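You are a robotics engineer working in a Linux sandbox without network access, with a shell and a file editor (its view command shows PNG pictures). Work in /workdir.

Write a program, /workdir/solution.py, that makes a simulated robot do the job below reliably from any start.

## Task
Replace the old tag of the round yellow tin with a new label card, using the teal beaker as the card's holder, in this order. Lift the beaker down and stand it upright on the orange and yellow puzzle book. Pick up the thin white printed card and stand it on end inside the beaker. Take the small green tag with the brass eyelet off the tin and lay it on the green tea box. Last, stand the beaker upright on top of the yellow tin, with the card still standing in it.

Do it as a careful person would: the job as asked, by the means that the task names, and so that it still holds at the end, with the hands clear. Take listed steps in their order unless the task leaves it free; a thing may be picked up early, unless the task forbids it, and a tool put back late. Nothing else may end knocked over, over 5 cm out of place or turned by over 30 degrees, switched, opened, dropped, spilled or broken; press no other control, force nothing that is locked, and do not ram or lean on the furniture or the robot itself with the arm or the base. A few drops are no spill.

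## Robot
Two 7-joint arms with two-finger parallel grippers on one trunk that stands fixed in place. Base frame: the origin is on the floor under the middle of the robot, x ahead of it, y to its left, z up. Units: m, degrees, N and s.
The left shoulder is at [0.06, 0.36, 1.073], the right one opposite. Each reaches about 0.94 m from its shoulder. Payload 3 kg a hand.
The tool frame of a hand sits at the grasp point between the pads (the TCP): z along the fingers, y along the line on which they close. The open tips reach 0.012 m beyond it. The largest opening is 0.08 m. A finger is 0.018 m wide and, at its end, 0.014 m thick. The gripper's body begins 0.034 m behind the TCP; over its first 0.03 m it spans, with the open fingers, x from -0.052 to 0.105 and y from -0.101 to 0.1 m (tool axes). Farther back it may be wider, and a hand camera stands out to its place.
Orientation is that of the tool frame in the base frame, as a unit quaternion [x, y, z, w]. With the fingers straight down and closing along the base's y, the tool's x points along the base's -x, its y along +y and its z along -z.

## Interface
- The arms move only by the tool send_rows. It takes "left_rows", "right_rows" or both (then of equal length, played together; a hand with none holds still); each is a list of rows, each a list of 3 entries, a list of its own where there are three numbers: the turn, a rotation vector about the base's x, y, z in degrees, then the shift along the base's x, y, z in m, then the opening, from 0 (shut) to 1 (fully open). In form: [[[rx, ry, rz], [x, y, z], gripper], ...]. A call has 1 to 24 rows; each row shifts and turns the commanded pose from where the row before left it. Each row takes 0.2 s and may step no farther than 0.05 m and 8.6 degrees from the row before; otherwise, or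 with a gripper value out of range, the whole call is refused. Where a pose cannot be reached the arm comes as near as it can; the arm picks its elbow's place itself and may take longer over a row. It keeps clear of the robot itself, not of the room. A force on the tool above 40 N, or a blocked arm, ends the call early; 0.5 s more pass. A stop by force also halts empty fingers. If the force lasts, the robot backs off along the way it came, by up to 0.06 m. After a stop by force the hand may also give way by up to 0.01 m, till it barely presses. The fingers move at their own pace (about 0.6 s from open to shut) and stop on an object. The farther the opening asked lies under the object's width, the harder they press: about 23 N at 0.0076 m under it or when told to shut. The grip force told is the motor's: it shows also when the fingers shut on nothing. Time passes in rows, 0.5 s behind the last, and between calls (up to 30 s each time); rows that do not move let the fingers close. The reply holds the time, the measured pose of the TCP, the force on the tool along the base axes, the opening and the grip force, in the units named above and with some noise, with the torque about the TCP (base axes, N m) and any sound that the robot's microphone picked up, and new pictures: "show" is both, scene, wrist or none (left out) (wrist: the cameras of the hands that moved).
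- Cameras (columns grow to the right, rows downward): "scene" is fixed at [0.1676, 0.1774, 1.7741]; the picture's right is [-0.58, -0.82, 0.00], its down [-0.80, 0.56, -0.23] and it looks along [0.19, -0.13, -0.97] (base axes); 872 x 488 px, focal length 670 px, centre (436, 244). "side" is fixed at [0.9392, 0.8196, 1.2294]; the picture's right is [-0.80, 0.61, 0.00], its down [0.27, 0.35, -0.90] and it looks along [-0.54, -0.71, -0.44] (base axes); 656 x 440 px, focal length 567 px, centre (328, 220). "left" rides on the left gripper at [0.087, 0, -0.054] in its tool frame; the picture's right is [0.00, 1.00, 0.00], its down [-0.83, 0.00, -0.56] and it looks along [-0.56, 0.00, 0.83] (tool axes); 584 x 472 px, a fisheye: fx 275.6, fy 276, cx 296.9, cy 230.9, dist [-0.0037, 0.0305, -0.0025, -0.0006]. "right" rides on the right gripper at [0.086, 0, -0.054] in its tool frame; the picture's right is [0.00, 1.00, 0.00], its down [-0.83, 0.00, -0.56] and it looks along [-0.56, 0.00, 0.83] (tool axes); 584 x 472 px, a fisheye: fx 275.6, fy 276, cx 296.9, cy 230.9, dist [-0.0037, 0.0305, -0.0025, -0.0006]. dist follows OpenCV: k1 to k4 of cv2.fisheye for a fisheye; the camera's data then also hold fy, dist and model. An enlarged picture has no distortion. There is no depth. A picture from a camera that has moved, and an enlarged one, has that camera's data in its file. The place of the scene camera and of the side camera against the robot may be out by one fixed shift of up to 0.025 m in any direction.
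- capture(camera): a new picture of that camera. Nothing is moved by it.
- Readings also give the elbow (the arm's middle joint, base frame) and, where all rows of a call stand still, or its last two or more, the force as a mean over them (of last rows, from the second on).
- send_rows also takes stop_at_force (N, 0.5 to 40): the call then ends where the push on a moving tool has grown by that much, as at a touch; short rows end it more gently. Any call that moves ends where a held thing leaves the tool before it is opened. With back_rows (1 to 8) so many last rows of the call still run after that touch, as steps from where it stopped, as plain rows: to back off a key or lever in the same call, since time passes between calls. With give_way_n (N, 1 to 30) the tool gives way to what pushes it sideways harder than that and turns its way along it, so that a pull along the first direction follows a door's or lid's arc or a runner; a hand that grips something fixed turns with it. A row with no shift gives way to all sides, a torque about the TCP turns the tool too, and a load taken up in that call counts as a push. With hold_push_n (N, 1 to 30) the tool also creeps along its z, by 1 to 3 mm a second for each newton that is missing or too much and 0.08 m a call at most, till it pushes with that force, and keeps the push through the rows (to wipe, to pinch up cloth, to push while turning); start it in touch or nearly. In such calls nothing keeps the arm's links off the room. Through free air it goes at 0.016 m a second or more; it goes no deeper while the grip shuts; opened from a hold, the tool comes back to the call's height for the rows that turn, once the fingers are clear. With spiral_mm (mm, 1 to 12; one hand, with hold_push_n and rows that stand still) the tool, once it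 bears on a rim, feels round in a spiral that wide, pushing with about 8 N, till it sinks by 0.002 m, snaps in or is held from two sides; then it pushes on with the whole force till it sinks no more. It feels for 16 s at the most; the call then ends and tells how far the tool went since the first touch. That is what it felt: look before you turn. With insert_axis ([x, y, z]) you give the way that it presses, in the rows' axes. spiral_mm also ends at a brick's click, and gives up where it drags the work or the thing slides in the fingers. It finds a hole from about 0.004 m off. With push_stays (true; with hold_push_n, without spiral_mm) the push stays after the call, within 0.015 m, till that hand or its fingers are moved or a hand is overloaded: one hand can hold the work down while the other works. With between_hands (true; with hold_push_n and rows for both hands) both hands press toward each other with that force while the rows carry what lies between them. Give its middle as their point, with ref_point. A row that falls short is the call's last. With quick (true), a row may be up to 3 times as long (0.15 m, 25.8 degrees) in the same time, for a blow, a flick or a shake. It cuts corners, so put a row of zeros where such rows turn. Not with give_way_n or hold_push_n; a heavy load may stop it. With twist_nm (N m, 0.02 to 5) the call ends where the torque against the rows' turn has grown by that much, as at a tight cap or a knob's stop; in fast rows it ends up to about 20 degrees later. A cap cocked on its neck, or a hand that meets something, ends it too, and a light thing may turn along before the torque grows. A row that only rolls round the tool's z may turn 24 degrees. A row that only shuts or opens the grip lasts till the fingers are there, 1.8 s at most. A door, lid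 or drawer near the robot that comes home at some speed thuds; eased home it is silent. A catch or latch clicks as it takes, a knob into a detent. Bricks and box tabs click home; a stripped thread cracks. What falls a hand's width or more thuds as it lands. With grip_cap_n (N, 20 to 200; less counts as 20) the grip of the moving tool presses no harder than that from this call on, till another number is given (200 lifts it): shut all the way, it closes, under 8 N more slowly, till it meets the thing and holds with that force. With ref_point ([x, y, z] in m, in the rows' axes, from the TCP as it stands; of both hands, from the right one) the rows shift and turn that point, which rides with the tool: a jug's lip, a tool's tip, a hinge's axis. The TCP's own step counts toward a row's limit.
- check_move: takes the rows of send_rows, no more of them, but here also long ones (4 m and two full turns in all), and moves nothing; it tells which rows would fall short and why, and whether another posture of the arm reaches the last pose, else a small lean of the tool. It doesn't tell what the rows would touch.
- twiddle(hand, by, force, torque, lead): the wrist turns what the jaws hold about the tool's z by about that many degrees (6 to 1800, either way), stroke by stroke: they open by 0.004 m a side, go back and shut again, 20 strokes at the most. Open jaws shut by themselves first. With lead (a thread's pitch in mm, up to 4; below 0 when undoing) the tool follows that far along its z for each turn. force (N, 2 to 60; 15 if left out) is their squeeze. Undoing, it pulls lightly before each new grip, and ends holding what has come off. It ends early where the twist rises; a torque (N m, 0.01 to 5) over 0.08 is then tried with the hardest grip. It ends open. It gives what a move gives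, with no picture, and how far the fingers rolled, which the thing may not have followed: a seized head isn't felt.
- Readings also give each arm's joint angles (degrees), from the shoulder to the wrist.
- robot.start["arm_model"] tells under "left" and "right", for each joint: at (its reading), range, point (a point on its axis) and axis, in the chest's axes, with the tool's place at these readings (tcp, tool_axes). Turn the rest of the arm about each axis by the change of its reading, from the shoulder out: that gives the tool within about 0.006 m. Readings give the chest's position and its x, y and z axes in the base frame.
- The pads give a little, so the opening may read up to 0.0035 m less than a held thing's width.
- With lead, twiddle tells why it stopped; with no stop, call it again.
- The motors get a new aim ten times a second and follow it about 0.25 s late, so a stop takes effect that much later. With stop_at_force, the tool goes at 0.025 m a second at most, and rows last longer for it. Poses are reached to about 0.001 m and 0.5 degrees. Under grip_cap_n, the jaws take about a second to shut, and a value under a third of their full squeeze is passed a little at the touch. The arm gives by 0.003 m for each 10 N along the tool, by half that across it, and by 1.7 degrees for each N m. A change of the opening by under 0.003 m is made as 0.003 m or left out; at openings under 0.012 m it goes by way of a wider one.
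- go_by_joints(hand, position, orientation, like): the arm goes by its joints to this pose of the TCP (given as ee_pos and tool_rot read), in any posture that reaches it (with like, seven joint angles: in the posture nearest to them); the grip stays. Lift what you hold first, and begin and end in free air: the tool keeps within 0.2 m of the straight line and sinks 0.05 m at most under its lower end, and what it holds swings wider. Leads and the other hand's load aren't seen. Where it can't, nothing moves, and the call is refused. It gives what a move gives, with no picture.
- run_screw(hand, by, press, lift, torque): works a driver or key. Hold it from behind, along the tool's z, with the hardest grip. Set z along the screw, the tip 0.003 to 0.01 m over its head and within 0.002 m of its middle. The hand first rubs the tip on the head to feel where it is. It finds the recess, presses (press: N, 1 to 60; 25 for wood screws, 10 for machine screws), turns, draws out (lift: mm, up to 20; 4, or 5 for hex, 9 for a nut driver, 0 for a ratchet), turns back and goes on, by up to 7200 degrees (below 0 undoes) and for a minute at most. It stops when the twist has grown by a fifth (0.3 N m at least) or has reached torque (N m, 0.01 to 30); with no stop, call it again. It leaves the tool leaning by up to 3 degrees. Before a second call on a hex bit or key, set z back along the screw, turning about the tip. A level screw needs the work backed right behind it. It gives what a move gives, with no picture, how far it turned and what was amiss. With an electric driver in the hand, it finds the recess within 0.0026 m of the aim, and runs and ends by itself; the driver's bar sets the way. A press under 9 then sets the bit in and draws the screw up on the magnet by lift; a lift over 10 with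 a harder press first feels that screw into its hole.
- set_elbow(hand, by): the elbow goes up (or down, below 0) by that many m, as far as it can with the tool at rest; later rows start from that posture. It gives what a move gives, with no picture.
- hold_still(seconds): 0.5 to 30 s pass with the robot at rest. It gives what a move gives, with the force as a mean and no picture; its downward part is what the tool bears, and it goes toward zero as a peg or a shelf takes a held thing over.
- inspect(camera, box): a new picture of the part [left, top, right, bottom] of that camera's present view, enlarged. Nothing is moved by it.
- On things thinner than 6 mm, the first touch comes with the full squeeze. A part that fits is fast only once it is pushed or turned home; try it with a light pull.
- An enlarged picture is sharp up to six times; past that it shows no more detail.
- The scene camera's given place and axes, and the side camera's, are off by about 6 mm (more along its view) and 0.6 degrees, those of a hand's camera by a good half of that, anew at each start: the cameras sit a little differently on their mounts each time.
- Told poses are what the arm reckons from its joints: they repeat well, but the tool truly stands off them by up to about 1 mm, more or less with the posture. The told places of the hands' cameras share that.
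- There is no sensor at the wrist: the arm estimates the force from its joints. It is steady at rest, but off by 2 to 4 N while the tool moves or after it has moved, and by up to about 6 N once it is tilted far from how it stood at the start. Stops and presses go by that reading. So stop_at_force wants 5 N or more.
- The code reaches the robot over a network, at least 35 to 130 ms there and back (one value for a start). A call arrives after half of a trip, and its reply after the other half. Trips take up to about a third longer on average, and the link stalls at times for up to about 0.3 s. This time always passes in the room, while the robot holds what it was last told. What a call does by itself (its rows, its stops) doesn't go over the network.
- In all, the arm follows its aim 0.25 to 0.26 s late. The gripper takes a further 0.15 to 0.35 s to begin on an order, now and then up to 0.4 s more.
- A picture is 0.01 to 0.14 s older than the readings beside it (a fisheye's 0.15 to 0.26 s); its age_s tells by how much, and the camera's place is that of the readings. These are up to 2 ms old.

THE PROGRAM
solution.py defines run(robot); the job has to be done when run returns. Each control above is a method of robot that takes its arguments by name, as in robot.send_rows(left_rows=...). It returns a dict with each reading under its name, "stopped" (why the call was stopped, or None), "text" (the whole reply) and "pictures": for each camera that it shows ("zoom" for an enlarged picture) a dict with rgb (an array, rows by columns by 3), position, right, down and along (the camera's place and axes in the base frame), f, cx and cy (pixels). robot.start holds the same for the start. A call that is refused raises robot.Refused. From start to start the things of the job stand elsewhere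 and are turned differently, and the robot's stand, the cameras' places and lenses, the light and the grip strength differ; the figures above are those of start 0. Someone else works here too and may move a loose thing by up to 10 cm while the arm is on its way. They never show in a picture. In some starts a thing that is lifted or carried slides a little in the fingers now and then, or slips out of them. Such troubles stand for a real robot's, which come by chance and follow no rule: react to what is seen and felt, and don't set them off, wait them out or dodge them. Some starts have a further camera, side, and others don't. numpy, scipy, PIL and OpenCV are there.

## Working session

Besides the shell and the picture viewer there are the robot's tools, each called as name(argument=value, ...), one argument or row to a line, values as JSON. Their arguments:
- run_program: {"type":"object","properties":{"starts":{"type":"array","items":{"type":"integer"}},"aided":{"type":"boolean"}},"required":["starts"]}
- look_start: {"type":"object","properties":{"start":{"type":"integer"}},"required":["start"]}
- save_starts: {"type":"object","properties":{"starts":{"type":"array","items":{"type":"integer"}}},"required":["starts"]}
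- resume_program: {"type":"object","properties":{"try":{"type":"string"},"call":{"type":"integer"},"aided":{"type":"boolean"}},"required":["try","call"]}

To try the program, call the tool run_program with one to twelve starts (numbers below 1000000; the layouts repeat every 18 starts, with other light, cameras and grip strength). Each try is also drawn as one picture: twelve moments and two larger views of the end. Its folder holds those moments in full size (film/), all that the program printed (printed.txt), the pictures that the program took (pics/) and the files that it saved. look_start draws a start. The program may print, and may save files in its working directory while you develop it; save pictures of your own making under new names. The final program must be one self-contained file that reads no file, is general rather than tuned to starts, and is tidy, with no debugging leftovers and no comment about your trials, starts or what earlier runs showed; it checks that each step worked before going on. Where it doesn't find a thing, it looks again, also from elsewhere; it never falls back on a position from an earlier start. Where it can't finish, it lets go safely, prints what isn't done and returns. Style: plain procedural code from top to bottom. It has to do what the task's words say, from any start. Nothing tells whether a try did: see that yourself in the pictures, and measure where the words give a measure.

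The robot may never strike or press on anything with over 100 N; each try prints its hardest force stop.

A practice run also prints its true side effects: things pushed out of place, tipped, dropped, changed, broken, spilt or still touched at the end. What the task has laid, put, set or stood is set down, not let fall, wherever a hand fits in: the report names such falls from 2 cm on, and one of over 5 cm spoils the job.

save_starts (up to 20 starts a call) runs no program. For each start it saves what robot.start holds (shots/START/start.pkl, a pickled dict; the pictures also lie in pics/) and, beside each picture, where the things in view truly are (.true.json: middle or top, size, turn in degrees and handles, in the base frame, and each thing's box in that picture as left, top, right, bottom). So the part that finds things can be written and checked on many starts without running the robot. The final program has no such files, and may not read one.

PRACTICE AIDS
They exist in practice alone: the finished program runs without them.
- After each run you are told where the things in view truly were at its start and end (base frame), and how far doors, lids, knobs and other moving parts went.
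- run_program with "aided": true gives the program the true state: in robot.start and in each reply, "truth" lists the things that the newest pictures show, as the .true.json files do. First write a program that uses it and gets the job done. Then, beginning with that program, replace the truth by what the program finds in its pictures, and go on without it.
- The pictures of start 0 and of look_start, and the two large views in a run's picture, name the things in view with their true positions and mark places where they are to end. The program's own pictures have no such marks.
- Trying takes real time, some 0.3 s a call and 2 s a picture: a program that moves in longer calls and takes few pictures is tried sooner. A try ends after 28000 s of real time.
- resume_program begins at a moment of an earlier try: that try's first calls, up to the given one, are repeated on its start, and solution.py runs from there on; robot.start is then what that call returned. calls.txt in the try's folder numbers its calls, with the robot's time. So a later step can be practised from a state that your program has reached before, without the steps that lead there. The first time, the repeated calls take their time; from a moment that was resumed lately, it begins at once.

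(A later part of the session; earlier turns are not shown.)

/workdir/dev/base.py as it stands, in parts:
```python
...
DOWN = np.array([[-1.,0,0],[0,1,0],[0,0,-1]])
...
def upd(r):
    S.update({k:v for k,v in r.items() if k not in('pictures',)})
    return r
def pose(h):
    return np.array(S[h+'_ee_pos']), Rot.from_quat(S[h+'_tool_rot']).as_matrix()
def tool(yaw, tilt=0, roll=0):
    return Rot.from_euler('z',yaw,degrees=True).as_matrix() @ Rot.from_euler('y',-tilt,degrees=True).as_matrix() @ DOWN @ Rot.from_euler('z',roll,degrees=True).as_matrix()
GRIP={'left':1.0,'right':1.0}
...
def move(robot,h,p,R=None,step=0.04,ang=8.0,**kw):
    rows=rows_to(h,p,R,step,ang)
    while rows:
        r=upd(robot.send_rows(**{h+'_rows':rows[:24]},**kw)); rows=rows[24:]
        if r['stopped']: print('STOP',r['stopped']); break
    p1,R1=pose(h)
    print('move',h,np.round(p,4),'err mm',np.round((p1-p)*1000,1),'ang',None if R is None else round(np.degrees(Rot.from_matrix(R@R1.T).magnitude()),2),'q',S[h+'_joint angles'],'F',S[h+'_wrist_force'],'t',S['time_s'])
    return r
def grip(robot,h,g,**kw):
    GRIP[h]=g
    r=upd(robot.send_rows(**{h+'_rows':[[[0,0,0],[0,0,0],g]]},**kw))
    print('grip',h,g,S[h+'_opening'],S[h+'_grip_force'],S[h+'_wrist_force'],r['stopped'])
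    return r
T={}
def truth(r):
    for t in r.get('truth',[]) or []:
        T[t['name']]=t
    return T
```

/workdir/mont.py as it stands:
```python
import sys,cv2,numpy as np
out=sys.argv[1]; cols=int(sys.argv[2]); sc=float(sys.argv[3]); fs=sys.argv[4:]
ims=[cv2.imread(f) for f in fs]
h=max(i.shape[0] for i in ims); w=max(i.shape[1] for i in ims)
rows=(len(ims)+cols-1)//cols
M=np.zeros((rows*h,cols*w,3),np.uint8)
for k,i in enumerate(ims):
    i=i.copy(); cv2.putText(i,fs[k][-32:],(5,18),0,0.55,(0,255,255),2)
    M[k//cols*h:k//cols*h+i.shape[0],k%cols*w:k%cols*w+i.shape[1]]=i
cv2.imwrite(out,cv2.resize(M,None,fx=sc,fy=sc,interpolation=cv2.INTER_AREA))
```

run_program(
  starts=[16],
  aided=true,
)

```text
start 16: the program ran to its end; ended at 18 s after 15 calls; force stops 0; side effects: none; picture: runs/002_start16/film.png
truly, at the start (base frame, m): picnic beaker middle [0.53, 0.295, 0.755], turned -90.0 degrees; puzzle book middle [0.423, -0.374, 0.634], turned -82.0 degrees; code card middle [0.58, 0.075, 0.76], turned -90.0 degrees; tarp tab with an open eyelet middle [0.795, 0.101, 0.687], turned -90.0 degrees; tea box middle [0.53, 0.295, 0.667], turned -90.0 degrees; mint tin middle [0.795, 0.101, 0.655], turned -90.0 degrees; candles box middle [0.58, 0.075, 0.695], turned -90.0 degrees
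truly, at the end (base frame, m): picnic beaker middle [0.53, 0.295, 0.755], turned -90.0 degrees; puzzle book middle [0.423, -0.374, 0.634], turned -82.0 degrees; code card middle [0.58, 0.075, 0.76], turned -90.0 degrees; tarp tab with an open eyelet middle [0.795, 0.101, 0.687], turned -90.0 degrees; tea box middle [0.53, 0.295, 0.667], turned -90.0 degrees; mint tin middle [0.795, 0.101, 0.655], turned -90.0 degrees; speaker key middle [0.812, -0.116, 0.716], slid to -0.0 (shut 0.0, open 0.003); candles box middle [0.58, 0.075, 0.695], turned -90.0 degrees; portable speaker middle [0.812, -0.116, 0.672], turned -98.0 degrees; low bamboo table middle [0.63, -0.005, 0.316], turned -90.0 degrees
truly, parts that move: speaker key slides from 0 (shut) to 3 (open) mm: -0 at the start, -0 to -0 on the way, -0 at the end; fan speed key slides from 0 (shut) to 3 (open) mm: -0 at the start, -0 to -0 on the way, -0 at the end
t: [0.04, 0.05, -0.05]
left_opening: 0.08
left_grip_force: 0.0
left_joint angles: [3.3, -39.1, 1.9, 146.9, 1.3, 72.2, 4.4]
left_elbow: [-0.075, 0.3651, 1.3699]
right_ee_pos: [0.3494, -0.4493, 1.0992]
right_tool_rot: [-0.001, 1.0, 0.002, 0.001]
right_wrist_force: [-1.2, 2.2, -1.1]
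right_moment: [-0.24, -0.12, 0.03]
right_opening: 0.08
right_grip_force: 0.2
right_joint angles: [5.6, -50.0, -19.2, 155.0, -15.0, 73.9, -2.9]
right_elbow: [-0.129, -0.4059, 1.3361]
right joints allow a turn about the tool's z of: [190.0, -250.0]
chest position: [0.0001, 0.0, 1.073]
chest axes: [[1.0, -0.0001, -0.0002], [0.0001, 1.0, -0.0001], [0.0002, 0.0001, 1.0]]
dict_keys(['stopped', 'text', 'time_s', 'left_ee_pos', 'left_tool_rot', 'left_wrist_force', 'left_moment', 'left_opening', 'left_grip_force', 'left_joint angles', 'left_elbow', 'right_ee_pos', 'right_tool_rot', 'right_wrist_force', 'right_moment', 'right_opening', 'right_grip_force', 'right_joint angles', 'right_elbow', "right joints allow a turn about the tool's z of", 'chest position', 'chest axes', 'truth', 'pictures'])
move left [0.53  0.295 0.875] err mm [-0.8 -0.2  0. ] ang 0.23 q [3.5, 7.9, 4.3, 142.4, -1.1, 29.9, 8.7] F [-0.4, -1.0, 0.0] t 4.9
move left [0.53  0.295 0.83 ] err mm [ 0.4  0.1 -0.2] ang 0.28 q [3.8, 14.8, 3.7, 142.3, -2.4, 22.8, 9.6] F [0.4, 0.2, 1.3] t 5.8
1.51 times; it has an f, cx and cy of its own {'zoom': {'position': array([0.4435, 0.2956, 0.8834]), 'right': array([-0.0024,  1.    , -0.0018]), 'down': array([0.8249, 0.003 , 0.5652]), 'along': array([ 5.652e-01, -1.000e-04, -8.250e-01]), 'f': 417.3, 'cx': 284.3, 'cy': 197.0, 'age_s': 0.236}} (584, 584, 3)
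move left [0.53  0.295 0.905] err mm [0.5 0.2 0.3] ang 0.11 q [3.3, 3.6, 4.5, 142.1, -0.5, 34.1, 8.2] F [0.6, 0.0, -0.2] t 7.6
move left [0.58  0.075 0.91 ] err mm [-0.2  2.1 -0.3] ang 0.0 q [17.5, 19.8, 11.4, 117.9, -5.7, 42.7, 32.4] F [-0.9, -1.4, -0.2] t 10.1
move left [0.795 0.101 0.855] err mm [ 0.1 -2.5  0.1] ang 0.59 q [12.2, 52.5, 10.2, 73.8, -11.5, 45.0, 5.3] F [0.4, -0.4, -0.8] t 12.6
move left [0.795 0.101 0.735] err mm [-0.3  1.1  0.8] ang 0.25 q [13.2, 65.7, 8.6, 68.5, -12.1, 36.4, 5.2] F [0.0, -0.5, -2.7] t 14.8
move left [0.795 0.101 0.855] err mm [ 0.5  0.2 -0.8] ang 0.15 q [12.1, 52.1, 10.1, 74.8, -10.7, 43.9, 4.7] F [1.4, -0.8, -1.1] t 16.0
grip left 0 0.0 31.0 [1.2, -1.2, -0.4] None
dict_keys(['stopped', 'text', 'taken', 'truth', 'pictures']) taken
/workdir/runs/002_start16 ['.link', 'solution.py', 'printed.txt', 'pics']
```

```bash
cd /workdir/runs/002_start16; ls . pics film; head -c 3000 printed.txt; cat calls.txt; cd /workdir; python3 mont.py v/m1.png 3 1 $(ls runs/002_start16/pics/*.png | tail -n +5)
```

```text
.:
calls.txt
film
film.png
pics
printed.txt
solution.py

film:
00_0s.png
01_0s.png
02_6s.png
03_6s.png
04_6s.png
05_13s.png
06_13s.png
07_18s.png
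08_18s.png
09_18s.png
10_18s.png
11_18s.png

pics:
000_left.json
000_left.png
000_right.json
000_right.png
000_scene.json
000_scene.png
000_side.json
000_side.png
003_right.json
003_right.png
004_left.json
004_left.png
005_left.json
005_left.png
007_zoom.json
007_zoom.png
009_left.json
009_left.png
010_left.json
010_left.png
012_left.json
012_left.png
013_zoom.json
013_zoom.png
015_left.json
015_left.png
017_zoom.json
017_zoom.png
018_side.json
018_side.png
<class 'list'> [{'name': 'picnic beaker', 'centre': [0.53, 0.295, 0.755], 'size': [0.07, 0.068, 0.1], 'yaw': -90.0, 'tilt': 0, 'foot_top_z': [0.705, 0.805]}, {'name': 'puzzle book', 'centre': [0.423, -0.374, 0.634], 'size': [0.2, 0.14, 0.008], 'yaw': -82.0, 'tilt': 0, 'foot_top_z': [0.63, 0.638]}, {'name': 'code card', 'centre': [0.58, 0.075, 0.76], 'size': [0.085, 0.055, 0.001], 'yaw': -90.0, 'tilt': 0, 'foot_top_z': [0.76, 0.761]}, {'name': 'tarp tab with an open eyelet', 'centre': [0.795, 0.101, 0.687], 'size': [0.06, 0.05, 0.014], 'yaw': -90.0, 'tilt': 0, 'foot_top_z': [0.68, 0.694]}, {'name': 'tea box',
{'stopped': None, 'text': 'left hand would fall short: row 1 (row 1: the arm would meet the other arm; short by 0.389 m and 0.0 degrees; no clear posture reaches the last pose from here)', 'left hand would fall short': 'row 1 (row 1: the arm would meet the other arm; short by 0.389 m and 0.0 degrees; no clear posture reaches the last pose from here)', 'truth': [{'name': 'picnic beaker', 'centre': [0.53, 0.295, 0.755], 'size': [0.07, 0.068, 0.1], 'yaw': -90.0, 'tilt': 0, 'foot_top_z': [0.705, 0.805]}, {'name': 'puzzle book', 'centre': [0.423, -0.374, 0.634], 'size': [0.2, 0.14, 0.008], 'yaw': -82.0, 'tilt': 0, 'foot_top_z': [0.63, 0.638]}, {'name': 'code card', 'centre': [0.58, 0.075, 0.76], 'size': [0.085, 0.055,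 0.001], 'yaw': -90.0, 'tilt': 0, 'foot_top_z': [0.76, 0.761]}, {'name': 'tarp tab with an open eyelet', 'centre': [0.795, 0.101, 0.687], 'size': [0.06, 0.05, 0.014], 'yaw': -90.0, 'tilt': 0, 'foot_top_z': [0.68, 0.694]}, {'name': 'tea box', 'centre': [0.53, 0.295, 0.667], 'size': [0.1, 0.065, 0.075], 'yaw': -90.0, 'tilt': 0, 'foot_top_z': [0.63, 0.705]}, {'name': 'mint tin', 'centre': [0.795, 0.101, 0.655], 'size': [0.07, 0.07, 0.05], 'yaw': -90.0, 'tilt': 0, 'foot_top_z': [0.63, 0.68]}, {'name': 'candles box', 'centre': [0.58, 0.075, 0.695], 'size': [0.06, 0.04, 0.13], 'yaw': -90.0, 'tilt': 0, 'foot_top_z': [0.63, 0.76]}]}
{'stopped': None, 'text': 'every row is in reach', 'every row is in reach': '', 'truth': [{'name': 'picnic beaker', 'centre': [0.53, 0.295, 0.755], 'size': [0.07, 0.068, 0.1], 'yaw': -90.0, 'tilt': 0, 'foot_top_z': [0.705, 0.805]}, {'name': 'puzzle book', 'centre': [0.423, -0.374, 0.634], 'size': [0.2, 0.14, 0.008], 'yaw': -82.0, 'tilt': 0, 'foot_top_z': [0.63, 0.638]}, {'name': 'code card', 'centre': [0.58, 0.075, 0.76], 'size': [0.085, 0.055, 0.001], 'yaw': -90.0, 'tilt': 0, 'foot_top_z': [0.76, 0.761]}, {'name': 'tarp tab with an open eyelet', 'centre': [0.795, 0.101, 0.687], 'size': [0.06, 0.05, 0.014], 'yaw': -90.0, 'tilt': 0, 'foot_top_z': [0.68, 0.694]}, {'name': 'tea box', 'centre': [0.53, 0.295, 0.667], 'size': [0.1, 0.065, 0.075], 'yaw': -90.0, 'tilt': 0, 'foot_top_z': [0.63, 0.705]}, {'name': 'mint tin', 'centre': [0.795, 0.101, 0.655], 'size': [0.07, 0.07, 0.05], 'yaw': -90.0, 'tilt': 0, 'foot_top_z': [0.63, 0.68]}, {'name': 'candles box', 'centre': [0.58, 0.075, 0.695], 'size': [0.06, 0.04, 0.13], 'ya1 0.1 s check_move
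2 0.1 s check_move
3 2.7 s send_rows
4 4.9 s send_rows
5 5.8 s send_rows
6 5.9 s inspect
7 7.6 s send_rows
8 10.1 s send_rows
9 12.6 s send_rows
10 14.8 s send_rows
11 14.8 s inspect
12 16.0 s send_rows
13 17.9 s send_rows
14 18.0 s inspect
15 18.0 s capture
```

View /workdir/v/m1.png

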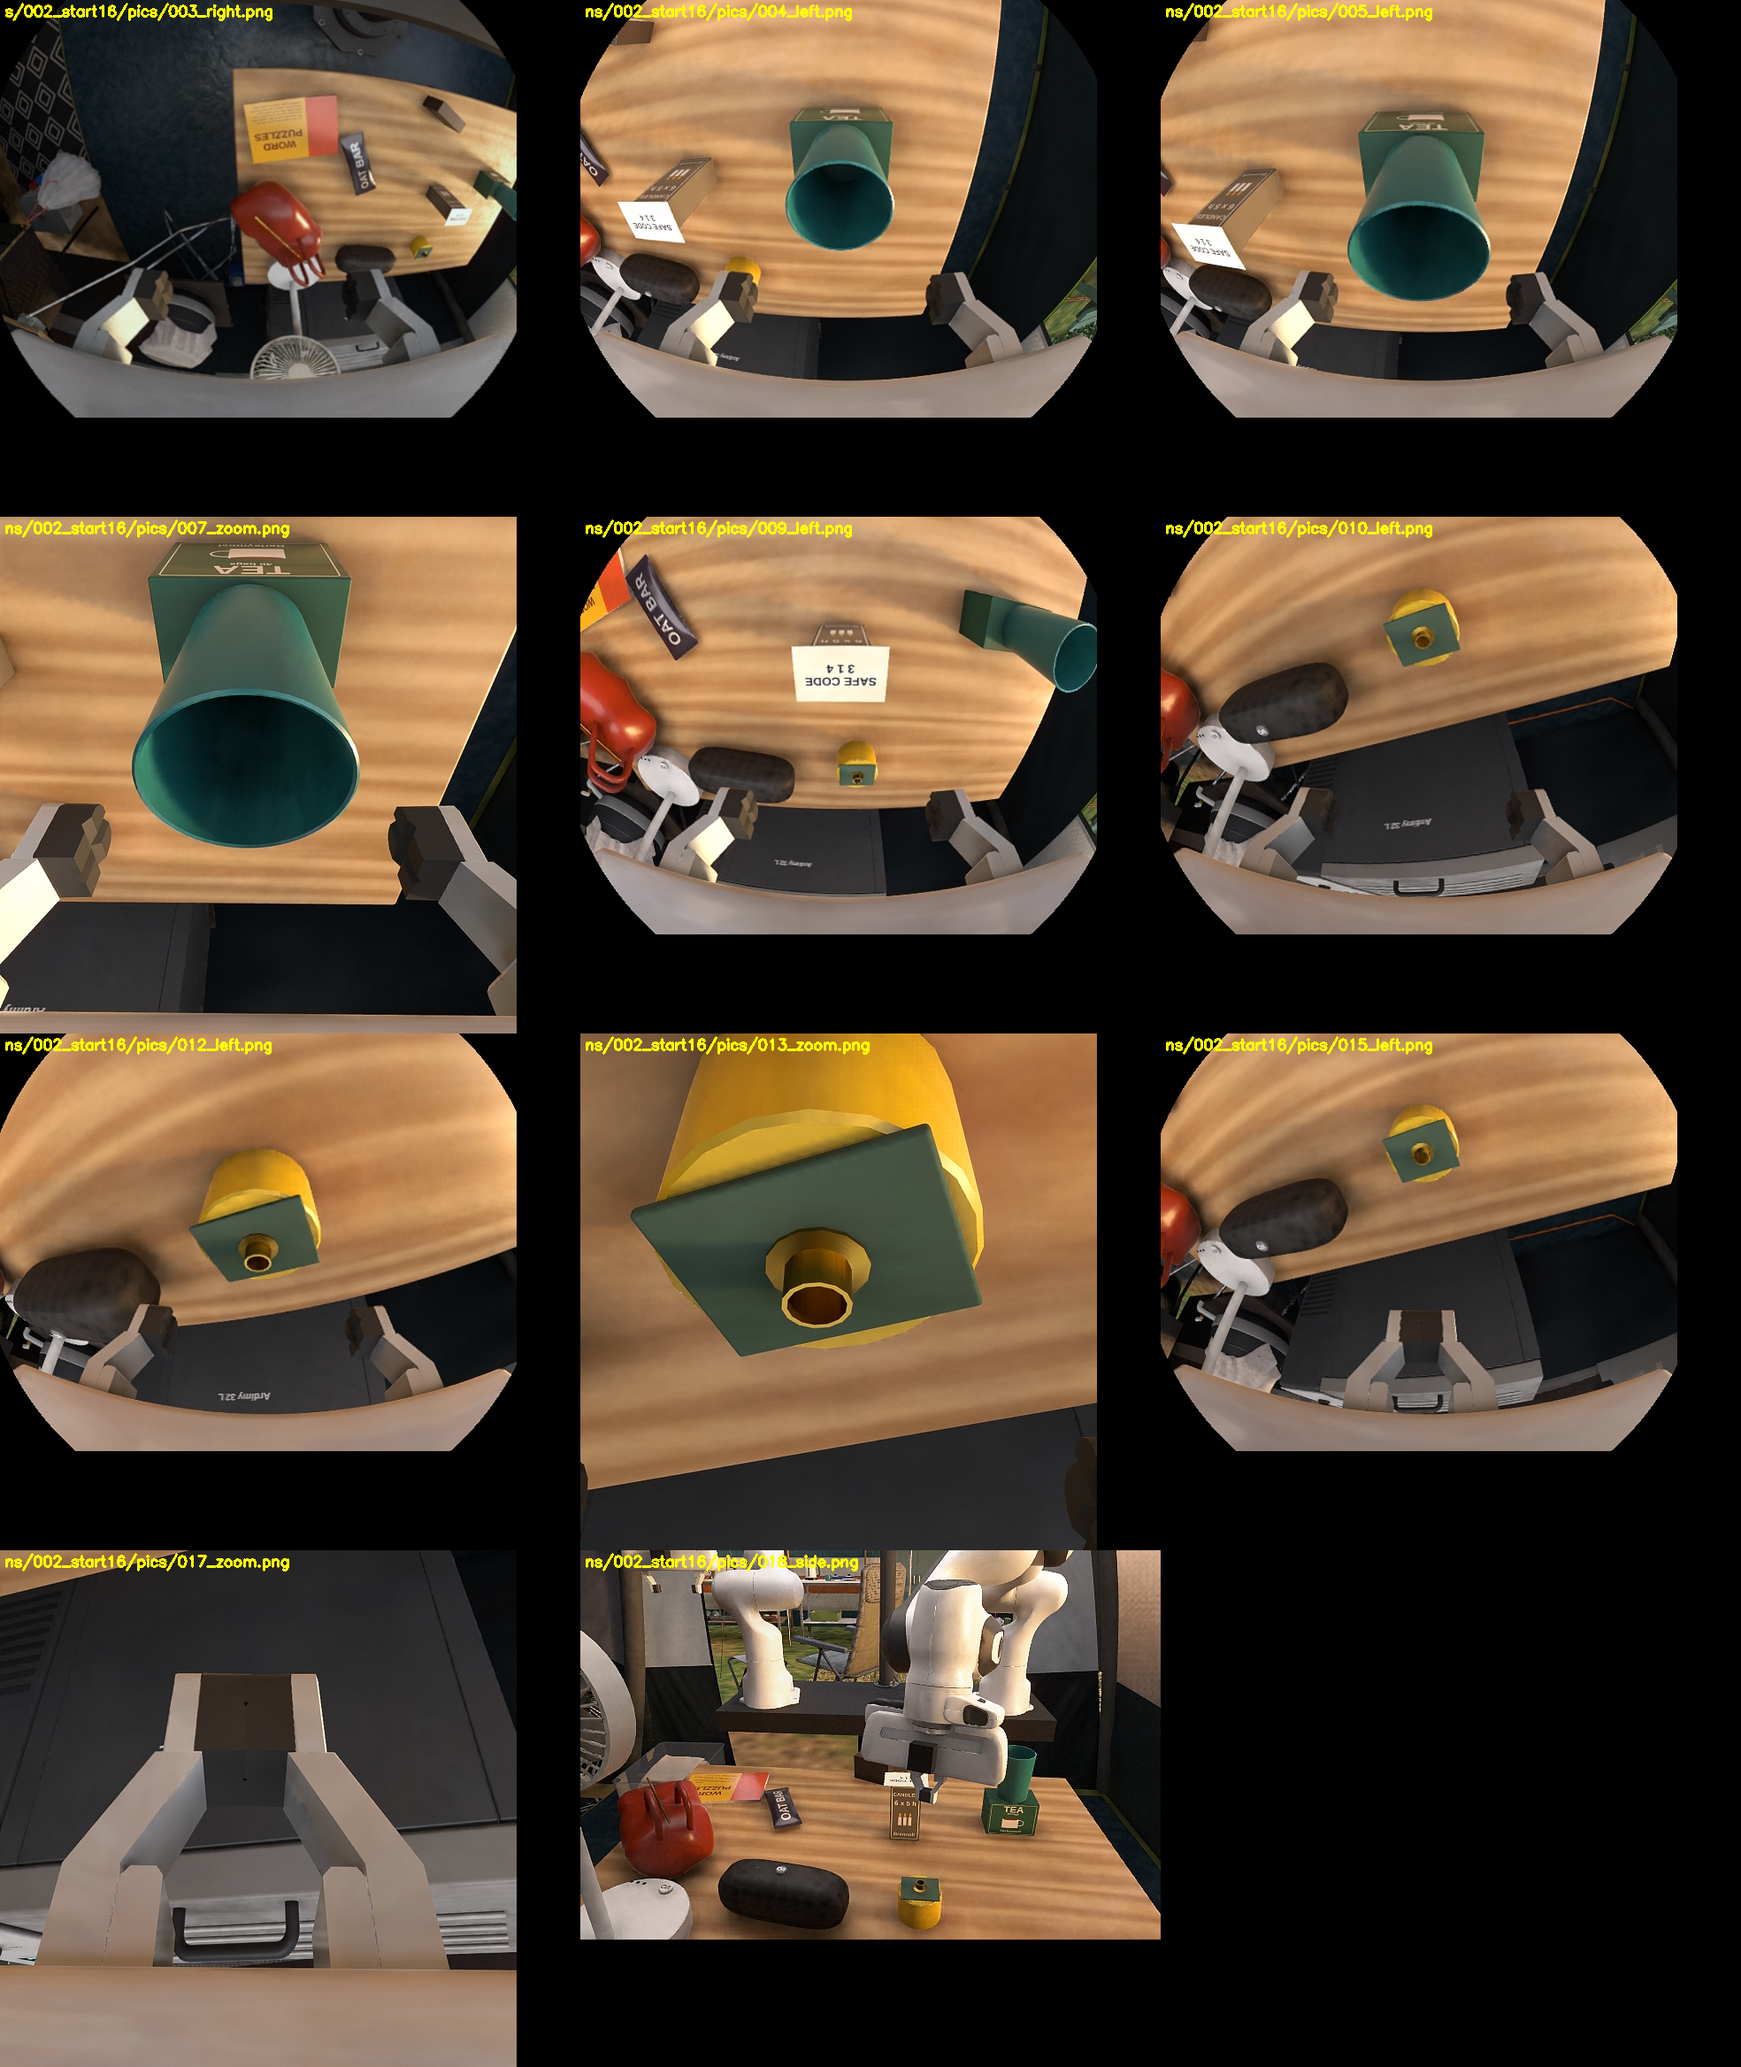

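```bash
cd /workdir; cat dev/base.py - > solution.py <<'E'
SH={'left':np.array([0.06,0.36,1.073]),'right':np.array([0.06,-0.36,1.073])}
def az(h,p): return np.degrees(np.arctan2(p[1]-SH[h][1],p[0]-SH[h][0]))
def show(robot,cam='scene'):
    truth(robot.capture(camera=cam))
    print({n:(t['centre'],t.get('yaw'),t.get('tilt')) for n,t in T.items() if n in('picnic beaker','code card','tarp tab with an open eyelet','mint tin','tea box','puzzle book','candles box')})
def C(n): return np.array(T[n]['centre'])
UP=np.array([0,0,1.])
def carry_beaker(robot,dst,tilt):
    h='left'; b=C('picnic beaker'); g=b+UP*(0.05-0.017)
    move(robot,h,g+UP*0.08,tool(az(h,b),tilt))
    move(robot,h,g,tool(az(h,b),tilt),step=0.02,show='wrist')
    grip(robot,h,0.0,show='wrist')
    up=g.copy(); up[2]=0.90
    move(robot,h,up,tool(az(h,b),tilt),step=0.02,show='wrist'); show(robot)
    d=dst+UP*(0.1-0.017)
    up=d.copy(); up[2]=0.90
    move(robot,h,up,tool(az(h,d),tilt),step=0.03,show='wrist'); show(robot)
    move(robot,h,d+UP*0.012,tool(az(h,d),tilt),step=0.02)
    r=move(robot,h,d-UP*0.008,tool(az(h,d),tilt),step=0.004,stop_at_force=6); print(r['text'][:300])
    grip(robot,h,1.0,show='wrist')
    move(robot,h,pose(h)[0]+UP*0.12,None,show='wrist'); show(robot)
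def run(robot):
    upd(robot.start); truth(robot.start)
    move(robot,'right',[0.25,-0.65,1.15],DOWN)
    show(robot)
    carry_beaker(robot,C('puzzle book')+[0,0.02,0.004],20)
    move(robot,'left',[0.45,0.4,1.05],DOWN)
    h='right'; c=C('code card'); c[2]=0.7604
    H=Rot.from_euler('x',90,degrees=True).as_matrix()@DOWN
    move(robot,h,[0.45,-0.2,1.05],DOWN)
    GRIP[h]=0.4
    g=c+[0,-0.0425-0.002,0]
    move(robot,h,g+[0,-0.04,0.15],H,show='wrist')
    move(robot,h,g+[0,-0.04,0],H,step=0.02,show='both'); show(robot,'side')
    move(robot,h,g,H,step=0.01,show='wrist'); show(robot,'side')
    grip(robot,h,0.0,show='wrist'); show(robot,'side')
    move(robot,h,g+[0,0,0.03],H,step=0.01,show='wrist'); show(robot,'side')
    move(robot,h,g+[0,0,0.15],H,step=0.02)
    b=C('picnic beaker')
    move(robot,h,b+[0,0,0.05+0.086+0.05],DOWN,show='wrist'); show(robot)
    move(robot,h,b+[0,0,0.05+0.086-0.02],DOWN,step=0.01,show='wrist'); show(robot)
    for z in (0.06,0.08,0.085,0.09,0.095):
        r=move(robot,h,b+[0,0,0.05+0.086-z],DOWN,step=0.005,stop_at_force=5,show='wrist'); truth(r); print(T['code card'],T['picnic beaker'])
        if r['stopped']: break
    grip(robot,h,0.1,show='wrist')
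    move(robot,h,pose(h)[0]+UP*0.12,None,step=0.01,show='wrist'); show(robot)
    move(robot,'right',[0.25,-0.65,1.15],DOWN)
    h='left'; t=C('tarp tab with an open eyelet'); g=t.copy(); g[2]=0.684+0.012+0.003
    GRIP[h]=0.45
    move(robot,h,g+UP*0.12,tool(-10,10))
    move(robot,h,g,tool(-10,10),step=0.02,show='wrist'); show(robot,'side')
    grip(robot,h,0.0,show='wrist')
    move(robot,h,g+UP*0.12,tool(-10,10),step=0.02,show='wrist'); show(robot,'side')
    d=C('tea box'); d[2]=g[2]+0.025
    move(robot,h,d+UP*0.1,tool(-10,10),show='wrist')
    move(robot,h,d+UP*0.01,tool(-10,10),step=0.02)
    move(robot,h,d-UP*0.008,tool(-10,10),step=0.004,stop_at_force=6)
    grip(robot,h,0.45,show='wrist')
    GRIP[h]=1
    move(robot,h,d+UP*0.2,tool(-10,10),show='wrist'); show(robot)
    b=C('picnic beaker')
    move(robot,h,b+UP*0.2,tool(az(h,b),20))
    carry_beaker(robot,C('mint tin')+[0,0,0.025],20)
    show(robot,'side')
E
```

```text
(no output)
```

run_program(
  starts=[16],
  aided=true,
)

```text
start 16: the program ran to its end; ended at 99 s after 62 calls; force stops 0; side effects: none; picture: runs/003_start16/film.png
truly, at the start (base frame, m): picnic beaker middle [0.53, 0.295, 0.755], turned -90.0 degrees; puzzle book middle [0.423, -0.374, 0.634], turned -82.0 degrees; code card middle [0.58, 0.075, 0.76], turned -90.0 degrees; tarp tab with an open eyelet middle [0.795, 0.101, 0.687], turned -90.0 degrees; tea box middle [0.53, 0.295, 0.667], turned -90.0 degrees; mint tin middle [0.795, 0.101, 0.655], turned -90.0 degrees; candles box middle [0.58, 0.075, 0.695], turned -90.0 degrees
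truly, at the end (base frame, m): picnic beaker middle [0.795, 0.102, 0.73], turned -101.0 degrees; puzzle book middle [0.423, -0.374, 0.634], turned -82.0 degrees; code card middle [0.794, 0.103, 0.744], turned 109.0 degrees; tarp tab with an open eyelet middle [0.529, 0.297, 0.712], turned -90.0 degrees; tea box middle [0.53, 0.295, 0.667], turned -90.0 degrees; mint tin middle [0.795, 0.101, 0.655], turned -90.0 degrees; speaker key middle [0.812, -0.116, 0.716], slid to -0.0 (shut 0.0, open 0.003); candles box middle [0.58, 0.075, 0.695], turned -90.0 degrees; portable speaker middle [0.812, -0.116, 0.672], turned -98.0 degrees; low bamboo table middle [0.63, -0.005, 0.316], turned -90.0 degrees
truly, parts that move: fan speed key slides from 0 (shut) to 3 (open) mm: -0 at the start, -0 to -0 on the way, -0 at the end; speaker key slides from 0 (shut) to 3 (open) mm: -0 at the start, -0 to -0 on the way, -0 at the end
.7
{'picnic beaker': ([0.421, -0.357, 0.866], -145.0, 1), 'puzzle book': ([0.423, -0.374, 0.634], -82.0, 0), 'code card': ([0.421, -0.355, 0.88], -84.0, 88), 'tarp tab with an open eyelet': ([0.529, 0.297, 0.712], -90.0, 0), 'tea box': ([0.53, 0.295, 0.667], -90.0, 0), 'mint tin': ([0.795, 0.101, 0.655], -90.0, 0), 'candles box': ([0.58, 0.075, 0.695], -90.0, 0)}
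move left [0.795 0.101 0.9  ] err mm [ 0.7 -0.3 -0.8] ang 0.41 q [6.1, 45.2, 16.2, 85.1, -18.7, 32.2, 10.5] F [1.1, 0.0, -2.4] t 93.3
{'picnic beaker': ([0.795, 0.102, 0.866], -101.0, 1), 'puzzle book': ([0.423, -0.374, 0.634], -82.0, 0), 'code card': ([0.795, 0.102, 0.88], -29.0, 88), 'tarp tab with an open eyelet': ([0.529, 0.297, 0.712], -90.0, 0), 'tea box': ([0.53, 0.295, 0.667], -90.0, 0), 'mint tin': ([0.795, 0.101, 0.655], -90.0, 0), 'candles box': ([0.58, 0.075, 0.695], -90.0, 0)}
move left [0.795 0.101 0.775] err mm [-0.3 -0.6  1.3] ang 0.4 q [9.4, 58.2, 11.7, 81.0, -21.0, 22.3, 12.4] F [1.2, -1.0, -1.9] t 95.3
STOP stopped in row 5 (left hand): the force on the tool changed by as much as was asked; the commanded pose now lies on the row's line, as far along as the tool got
move left [0.795 0.101 0.755] err mm [0.2 0.5 8.6] ang 0.28 q [9.9, 59.8, 10.9, 79.8, -21.0, 22.1, 12.9] F [1.3, -1.5, -0.5] t 96.9
time_s: 96.9
left_ee_pos: [0.7952, 0.1015, 0.7636]
left_tool_rot: [0.164, 0.971, -0.028, 0.171]
left_wrist_force: [1.3, -1.5, -0.5]
left_moment: [0.16, 0.23, 0.15]
left_opening: 0.068
left_grip_force: 39.5
left_joint angles: [9.9, 59.8, 10.9, 79.8, -21.0, 22.1, 12.9]
left_elbow: [0.3659, 0.2902, 1.1
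grip left 1.0 0.08 0.0 [1.3, -1.7, -0.8] None
move left [0.7951 0.1015 0.8835] err mm [-0.3 -1.   0. ] ang None q [7.7, 46.1, 14.1, 85.5, -18.4, 30.2, 11.0] F [1.1, -0.4, -0.6] t 99.2
{'picnic beaker': ([0.795, 0.102, 0.73], -101.0, 0), 'puzzle book': ([0.423, -0.374, 0.634], -82.0, 0), 'code card': ([0.794, 0.103, 0.744], 109.0, 90), 'tarp tab with an open eyelet': ([0.529, 0.297, 0.712], -90.0, 0), 'tea box': ([0.53, 0.295, 0.667], -90.0, 0), 'mint tin': ([0.795, 0.101, 0.655], -90.0, 0), 'candles box': ([0.58, 0.075, 0.695], -90.0, 0)}
{'picnic beaker': ([0.795, 0.102, 0.73], -101.0, 0), 'puzzle book': ([0.423, -0.374, 0.634], -82.0, 0), 'code card': ([0.794, 0.103, 0.744], 109.0, 90), 'tarp tab with an open eyelet': ([0.529, 0.297, 0.712], -90.0, 0), 'tea box': ([0.53, 0.295, 0.667], -90.0, 0), 'mint tin': ([0.795, 0.101, 0.655], -90.0, 0), 'candles box': ([0.58, 0.075, 0.695], -90.0, 0)}
```

```bash
cd /workdir/runs/003_start16; grep -E "^(move|grip|STOP|\{'name)" printed.txt | cut -c1-330; ls pics/*.png | xargs -n1 basename | tr '\n' ' '
```

```text
move right [ 0.25 -0.65  1.15] err mm [ 0.7  1.3 -1. ] ang 0.0 q [-2.7, -53.5, -39.1, 141.1, -30.6, 86.0, -26.1] F [-1.2, -0.2, 0.3] t 4.5
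move left [0.53  0.295 0.868] err mm [-0.7  0.2  1. ] ang 0.31 q [5.9, 8.0, 1.2, 154.3, -3.8, -2.1, 2.9] F [0.9, -0.3, -0.9] t 6.9
move left [0.53  0.295 0.788] err mm [ 0.1  0.1 -0.9] ang 0.21 q [9.0, 24.5, -1.9, 150.7, -3.6, -15.4, 3.1] F [0.1, -1.1, 0.0] t 8.4
grip left 0.0 0.068 39.8 [0.0, -1.2, -0.5] None
move left [0.53  0.295 0.9  ] err mm [-0.3  0.5  0.1] ang 0.56 q [3.0, 2.2, 4.8, 154.9, 0.1, 2.7, -0.7] F [1.9, 0.8, -0.8] t 12.2
move left [ 0.423 -0.354  0.9  ] err mm [ 1.9 -0.1 -0.2] ang 0.61 q [46.2, 50.8, 22.6, 76.7, -26.8, 37.5, 14.2] F [1.4, -0.2, -1.0] t 17.3
move left [ 0.423 -0.354  0.733] err mm [ 0.5 -0.3  1.1] ang 0.15 q [50.4, 69.2, 17.0, 67.9, -29.4, 26.4, 15.2] F [0.0, -0.2, -0.1] t 19.7
STOP stopped in row 6 (left hand): the force on the tool changed by as much as was asked; the commanded pose now lies on the row's line, as far along as the tool got
move left [ 0.423 -0.354  0.713] err mm [-0.9  0.2  7. ] ang 0.28 q [50.9, 71.0, 16.5, 66.7, -29.5, 25.5, 15.4] F [1.3, 0.0, 0.5] t 21.6
grip left 1.0 0.08 0.3 [1.0, 0.3, 0.3] None
move left [ 0.4222 -0.3529  0.84  ] err mm [ 0.  -0.3  0.4] ang None q [47.9, 55.8, 19.7, 76.7, -27.3, 31.3, 14.6] F [0.2, 0.1, -0.3] t 24.0
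move left [0.45 0.4  1.05] err mm [0.  0.5 0. ] ang 0.38 q [-5.3, -26.1, -0.7, 148.6, -0.1, 57.3, -5.7] F [0.8, -0.8, 0.7] t 28.6
move right [ 0.45 -0.2   1.05] err mm [-0.7 -0.6  0.2] ang 0.26 q [23.1, -20.5, -0.7, 143.6, -0.5, 57.1, 22.7] F [-1.8, 0.1, 1.2] t 31.8
move right [ 0.58   -0.0095  0.9104] err mm [-0.3 -0.5 -0.6] ang 0.27 q [25.2, 34.6, -9.2, 117.9, 108.1, 86.3, -61.8] F [-1.1, -0.5, -0.3] t 35.5
move right [ 0.58   -0.0095  0.7604] err mm [0.  0.1 0.3] ang 0.16 q [23.2, 56.7, -7.5, 104.8, 110.1, 89.8, -70.3] F [-0.6, 0.0, 1.0] t 37.7
move right [0.58   0.0305 0.7604] err mm [ 0.   0.5 -0.8] ang 0.18 q [25.2, 57.8, -5.0, 102.0, 112.6, 86.1, -69.5] F [-0.7, -0.8, 0.8] t 39.1
grip right 0.0 0.0004 39.5 [-0.9, -0.5, 2.0] None
move right [0.58   0.0305 0.7904] err mm [-0.6 -0.8  0. ] ang 0.2 q [26.0, 53.0, -6.0, 105.6, 112.7, 86.1, -68.2] F [-0.8, -0.5, 0.1] t 41.8
move right [0.58   0.0305 0.9104] err mm [ 0.4 -0.4 -0.5] ang 0.55 q [27.7, 35.8, -7.3, 114.8, 110.7, 82.7, -61.0] F [-1.7, -0.1, 0.0] t 43.8
move right [ 0.422 -0.353  0.874] err mm [-0.2  0.6 -0.4] ang 0.41 q [18.6, -7.8, -19.0, 163.3, -5.7, 23.9, 5.0] F [-1.1, 1.4, -0.2] t 46.7
move right [ 0.422 -0.353  0.804] err mm [0.3 0.3 1.4] ang 0.23 q [18.8, 8.1, -14.9, 161.6, 11.2, 11.0, -6.9] F [1.0, 1.3, 2.2] t 48.8
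move right [ 0.422 -0.353  0.764] err mm [ 0.4 -0.4 -0.8] ang 0.23 q [12.5, 17.9, -5.5, 158.7, 24.6, 4.1, -17.2] F [0.0, 2.1, 1.4] t 51.2
{'name': 'code card', 'centre': [0.422, -0.353, 0.719], 'size': [0.085, 0.055, 0.001], 'yaw': -4.0, 'tilt': 90, 'foot_top_z': [0.676, 0.762]} {'name': 'picnic beaker', 'centre': [0.422, -0.353, 0.688], 'size': [0.07, 0.068, 0.1], 'yaw': -145.0, 'tilt': 0, 'foot_top_z': [0.638, 0.738]}
STOP stopped in row 4 (right hand): the force on the tool changed by as much as was asked; the commanded pose now lies on the row's line, as far along as the tool got
move right [ 0.422 -0.353  0.744] err mm [-0.1  0.   4.8] ang 0.36 q [8.6, 21.1, -1.2, 157.9, 26.2, 0.8, -18.7] F [-1.9, 1.1, -0.4] t 52.8
{'name': 'code card', 'centre': [0.422, -0.354, 0.705], 'size': [0.085, 0.055, 0.001], 'yaw': -111.0, 'tilt': 90, 'foot_top_z': [0.662, 0.747]} {'name': 'picnic beaker', 'centre': [0.422, -0.355, 0.691], 'size': [0.07, 0.068, 0.1], 'yaw': -145.0, 'tilt': 3, 'foot_top_z': [0.638, 0.743]}
grip right 0.1 0.0072 0.2 [-1.7, 1.0, -0.5] None
move right [ 0.422  -0.353   0.8689] err mm [-0.3  0.   0. ] ang None q [23.5, -7.0, -24.1, 163.3, -7.6, 23.0, 6.4] F [-1.5, 0.6, -1.0] t 56.9
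move right [ 0.25 -0.65  1.15] err mm [ 0.9 -0.6 -0.5] ang 0.34 q [-5.9, -51.1, -37.4, 141.0, -28.3, 84.6, -28.7] F [-1.0, 0.9, -0.1] t 60.7
move left [0.795 0.101 0.819] err mm [-1.   0.5  0.9] ang 0.23 q [14.9, 55.4, 6.6, 73.7, -10.3, 41.9, 15.3] F [-0.4, -0.6, -0.2] t 63.8
move left [0.795 0.101 0.699] err mm [ 0.1 -0.6 -0.2] ang 0.26 q [16.2, 71.1, 5.0, 63.7, -10.7, 35.5, 15.6] F [2.0, 0.4, 0.8] t 65.8
grip left 0.0 0.0128 40.0 [2.2, 0.3, 0.1] None
move left [0.795 0.101 0.819] err mm [0.  0.9 0.2] ang 0.1 q [15.1, 55.4, 6.1, 73.6, -9.8, 41.6, 14.9] F [0.3, -1.9, -0.9] t 69.0
move left [0.53  0.295 0.824] err mm [ 0.4 -0.3 -0.5] ang 0.08 q [-1.1, 15.5, 7.1, 147.9, -9.6, 6.9, 4.8] F [1.0, -0.8, -1.9] t 71.4
move left [0.53  0.295 0.734] err mm [ 0.3  0.2 -0.3] ang 0.08 q [5.9, 31.9, -0.6, 143.0, -12.2, -5.0, 7.6] F [0.2, 0.0, -0.4] t 72.9
STOP stopped in row 5 (left hand): the force on the tool changed by as much as was asked; the commanded pose now lies on the row's line, as far along as the tool got
move left [0.53  0.295 0.716] err mm [0.  1.  6.9] ang 0.08 q [6.3, 34.0, -1.1, 142.1, -12.0, -6.2, 7.5] F [-0.2, 0.2, 0.2] t 74.6
grip left 0.45 0.036 0.0 [0.1, 0.4, -1.3] None
move left [0.53  0.295 0.924] err mm [ 0.1 -0.8 -0.9] ang 0.25 q [-5.8, -1.3, 13.9, 148.5, 1.7, 23.0, -3.5] F [0.4, 0.8, -0.3] t 77.5
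move left [ 0.422 -0.357  0.888] err mm [-1.7  0.5 -0.6] ang 0.25 q [44.6, 52.6, 25.2, 76.7, -30.3, 36.6, 15.8] F [-0.3, 0.4, 0.2] t 81.7
move left [ 0.422 -0.357  0.801] err mm [ 0.3 -0.1  0.2] ang 0.44 q [47.2, 61.5, 21.3, 73.2, -32.4, 30.0, 17.2] F [0.3, -0.9, -0.8] t 82.9
move left [ 0.422 -0.357  0.721] err mm [ 0.2 -0.2  0.2] ang 0.37 q [49.9, 72.1, 18.8, 64.8, -32.6, 27.6, 16.6] F [1.0, 0.4, 0.0] t 84.5
grip left 0.0 0.068 39.9 [1.1, 0.2, 0.0] None
move left [ 0.422 -0.357  0.9  ] err mm [-1.   0.1 -0.4] ang 0.4 q [44.1, 51.6, 25.9, 76.9, -30.3, 37.1, 15.4] F [0.3, -0.8, 0.4] t 88.7
move left [0.795 0.101 0.9  ] err mm [ 0.7 -0.3 -0.8] ang 0.41 q [6.1, 45.2, 16.2, 85.1, -18.7, 32.2, 10.5] F [1.1, 0.0, -2.4] t 93.3
move left [0.795 0.101 0.775] err mm [-0.3 -0.6  1.3] ang 0.4 q [9.4, 58.2, 11.7, 81.0, -21.0, 22.3, 12.4] F [1.2, -1.0, -1.9] t 95.3
STOP stopped in row 5 (left hand): the force on the tool changed by as much as was asked; the commanded pose now lies on the row's line, as far along as the tool got
move left [0.795 0.101 0.755] err mm [0.2 0.5 8.6] ang 0.28 q [9.9, 59.8, 10.9, 79.8, -21.0, 22.1, 12.9] F [1.3, -1.5, -0.5] t 96.9
grip left 1.0 0.08 0.0 [1.3, -1.7, -0.8] None
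move left [0.7951 0.1015 0.8835] err mm [-0.3 -1.   0. ] ang None q [7.7, 46.1, 14.1, 85.5, -18.4, 30.2, 11.0] F [1.1, -0.4, -0.6] t 99.2
000_left.png 000_right.png 000_scene.png 000_side.png 002_scene.png 004_left.png 005_left.png 007_left.png 008_scene.png 009_left.png 010_scene.png 013_left.png 015_left.png 016_scene.png 020_right.png 021_right.png 021_scene.png 022_side.png 023_right.png 024_side.png 025_right.png 026_side.png 027_right.png 028_side.png 031_right.png 032_scene.png 033_right.png 034_scene.png 035_right.png 036_right.png 037_right.png 039_right.png 040_scene.png 044_left.png 045_side.png 046_left.png 047_left.png 049_side.png 050_left.png 054_left.png 055_left.png 056_scene.png 060_left.png 061_left.png 062_left.png 064_scene.png 065_left.png 066_scene.png 069_left.png 070_left.png 072_scene.png 073_side.png 
```

View /workdir/runs/003_start16/film.png

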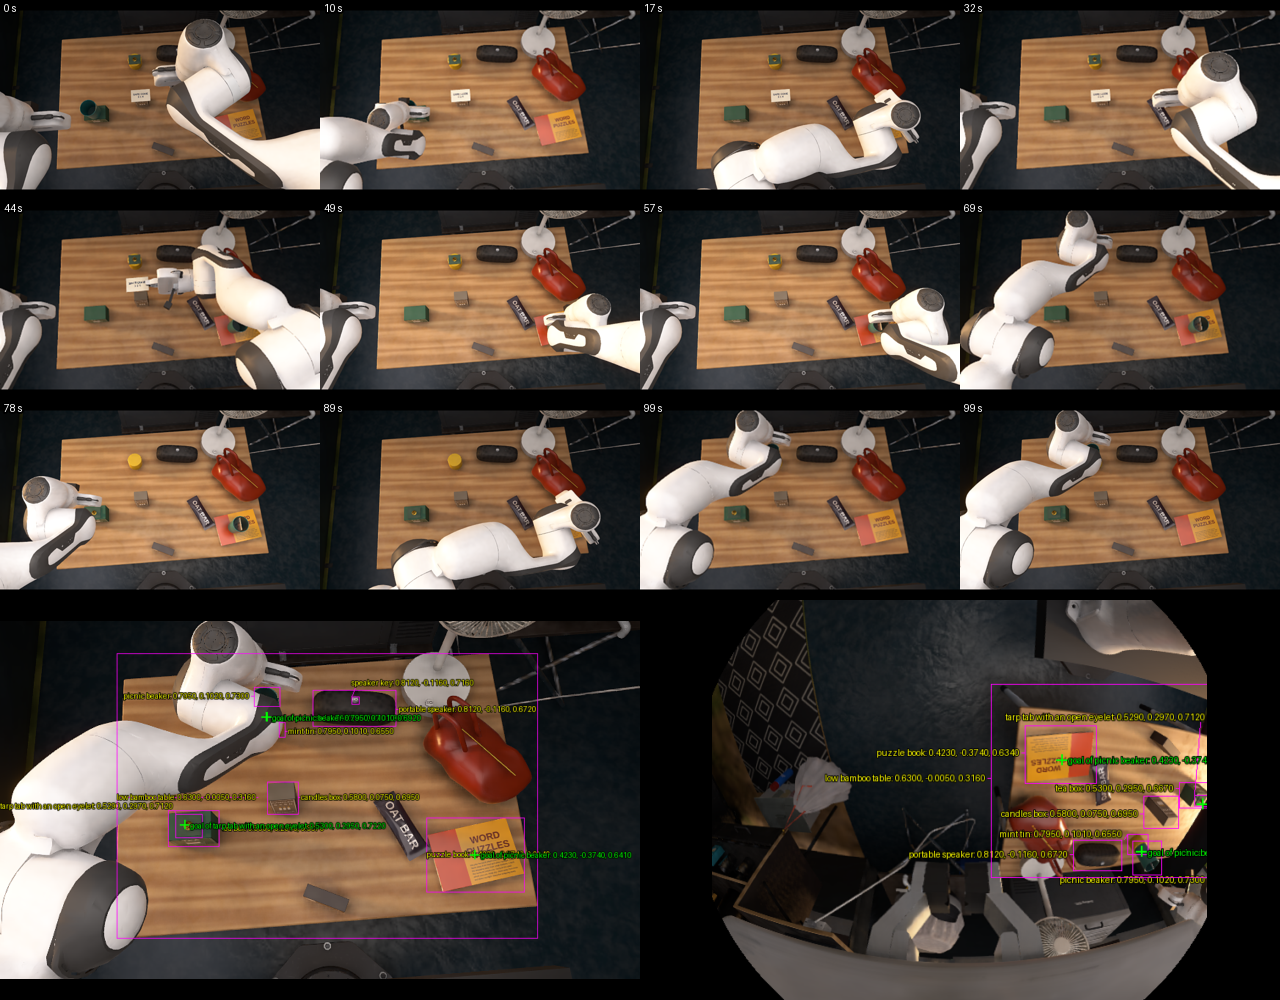

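```bash
cd /workdir; P=runs/003_start16/pics; python3 mont.py v/m1.png 3 1 $P/{004_left,007_left,009_left,013_left,015_left,020_right,021_right,023_right,025_right}.png; python3 mont.py v/m2.png 3 1 $P/{027_right,024_side,028_side,031_right,033_right,036_right,039_right,044_left,047_left}.png;  python3 mont.py v/m3.png 3 1 $P/{050_left,054_left,055_left,060_left,062_left,065_left,069_left,070_left,073_side}.png
```

```text
(no output)
```

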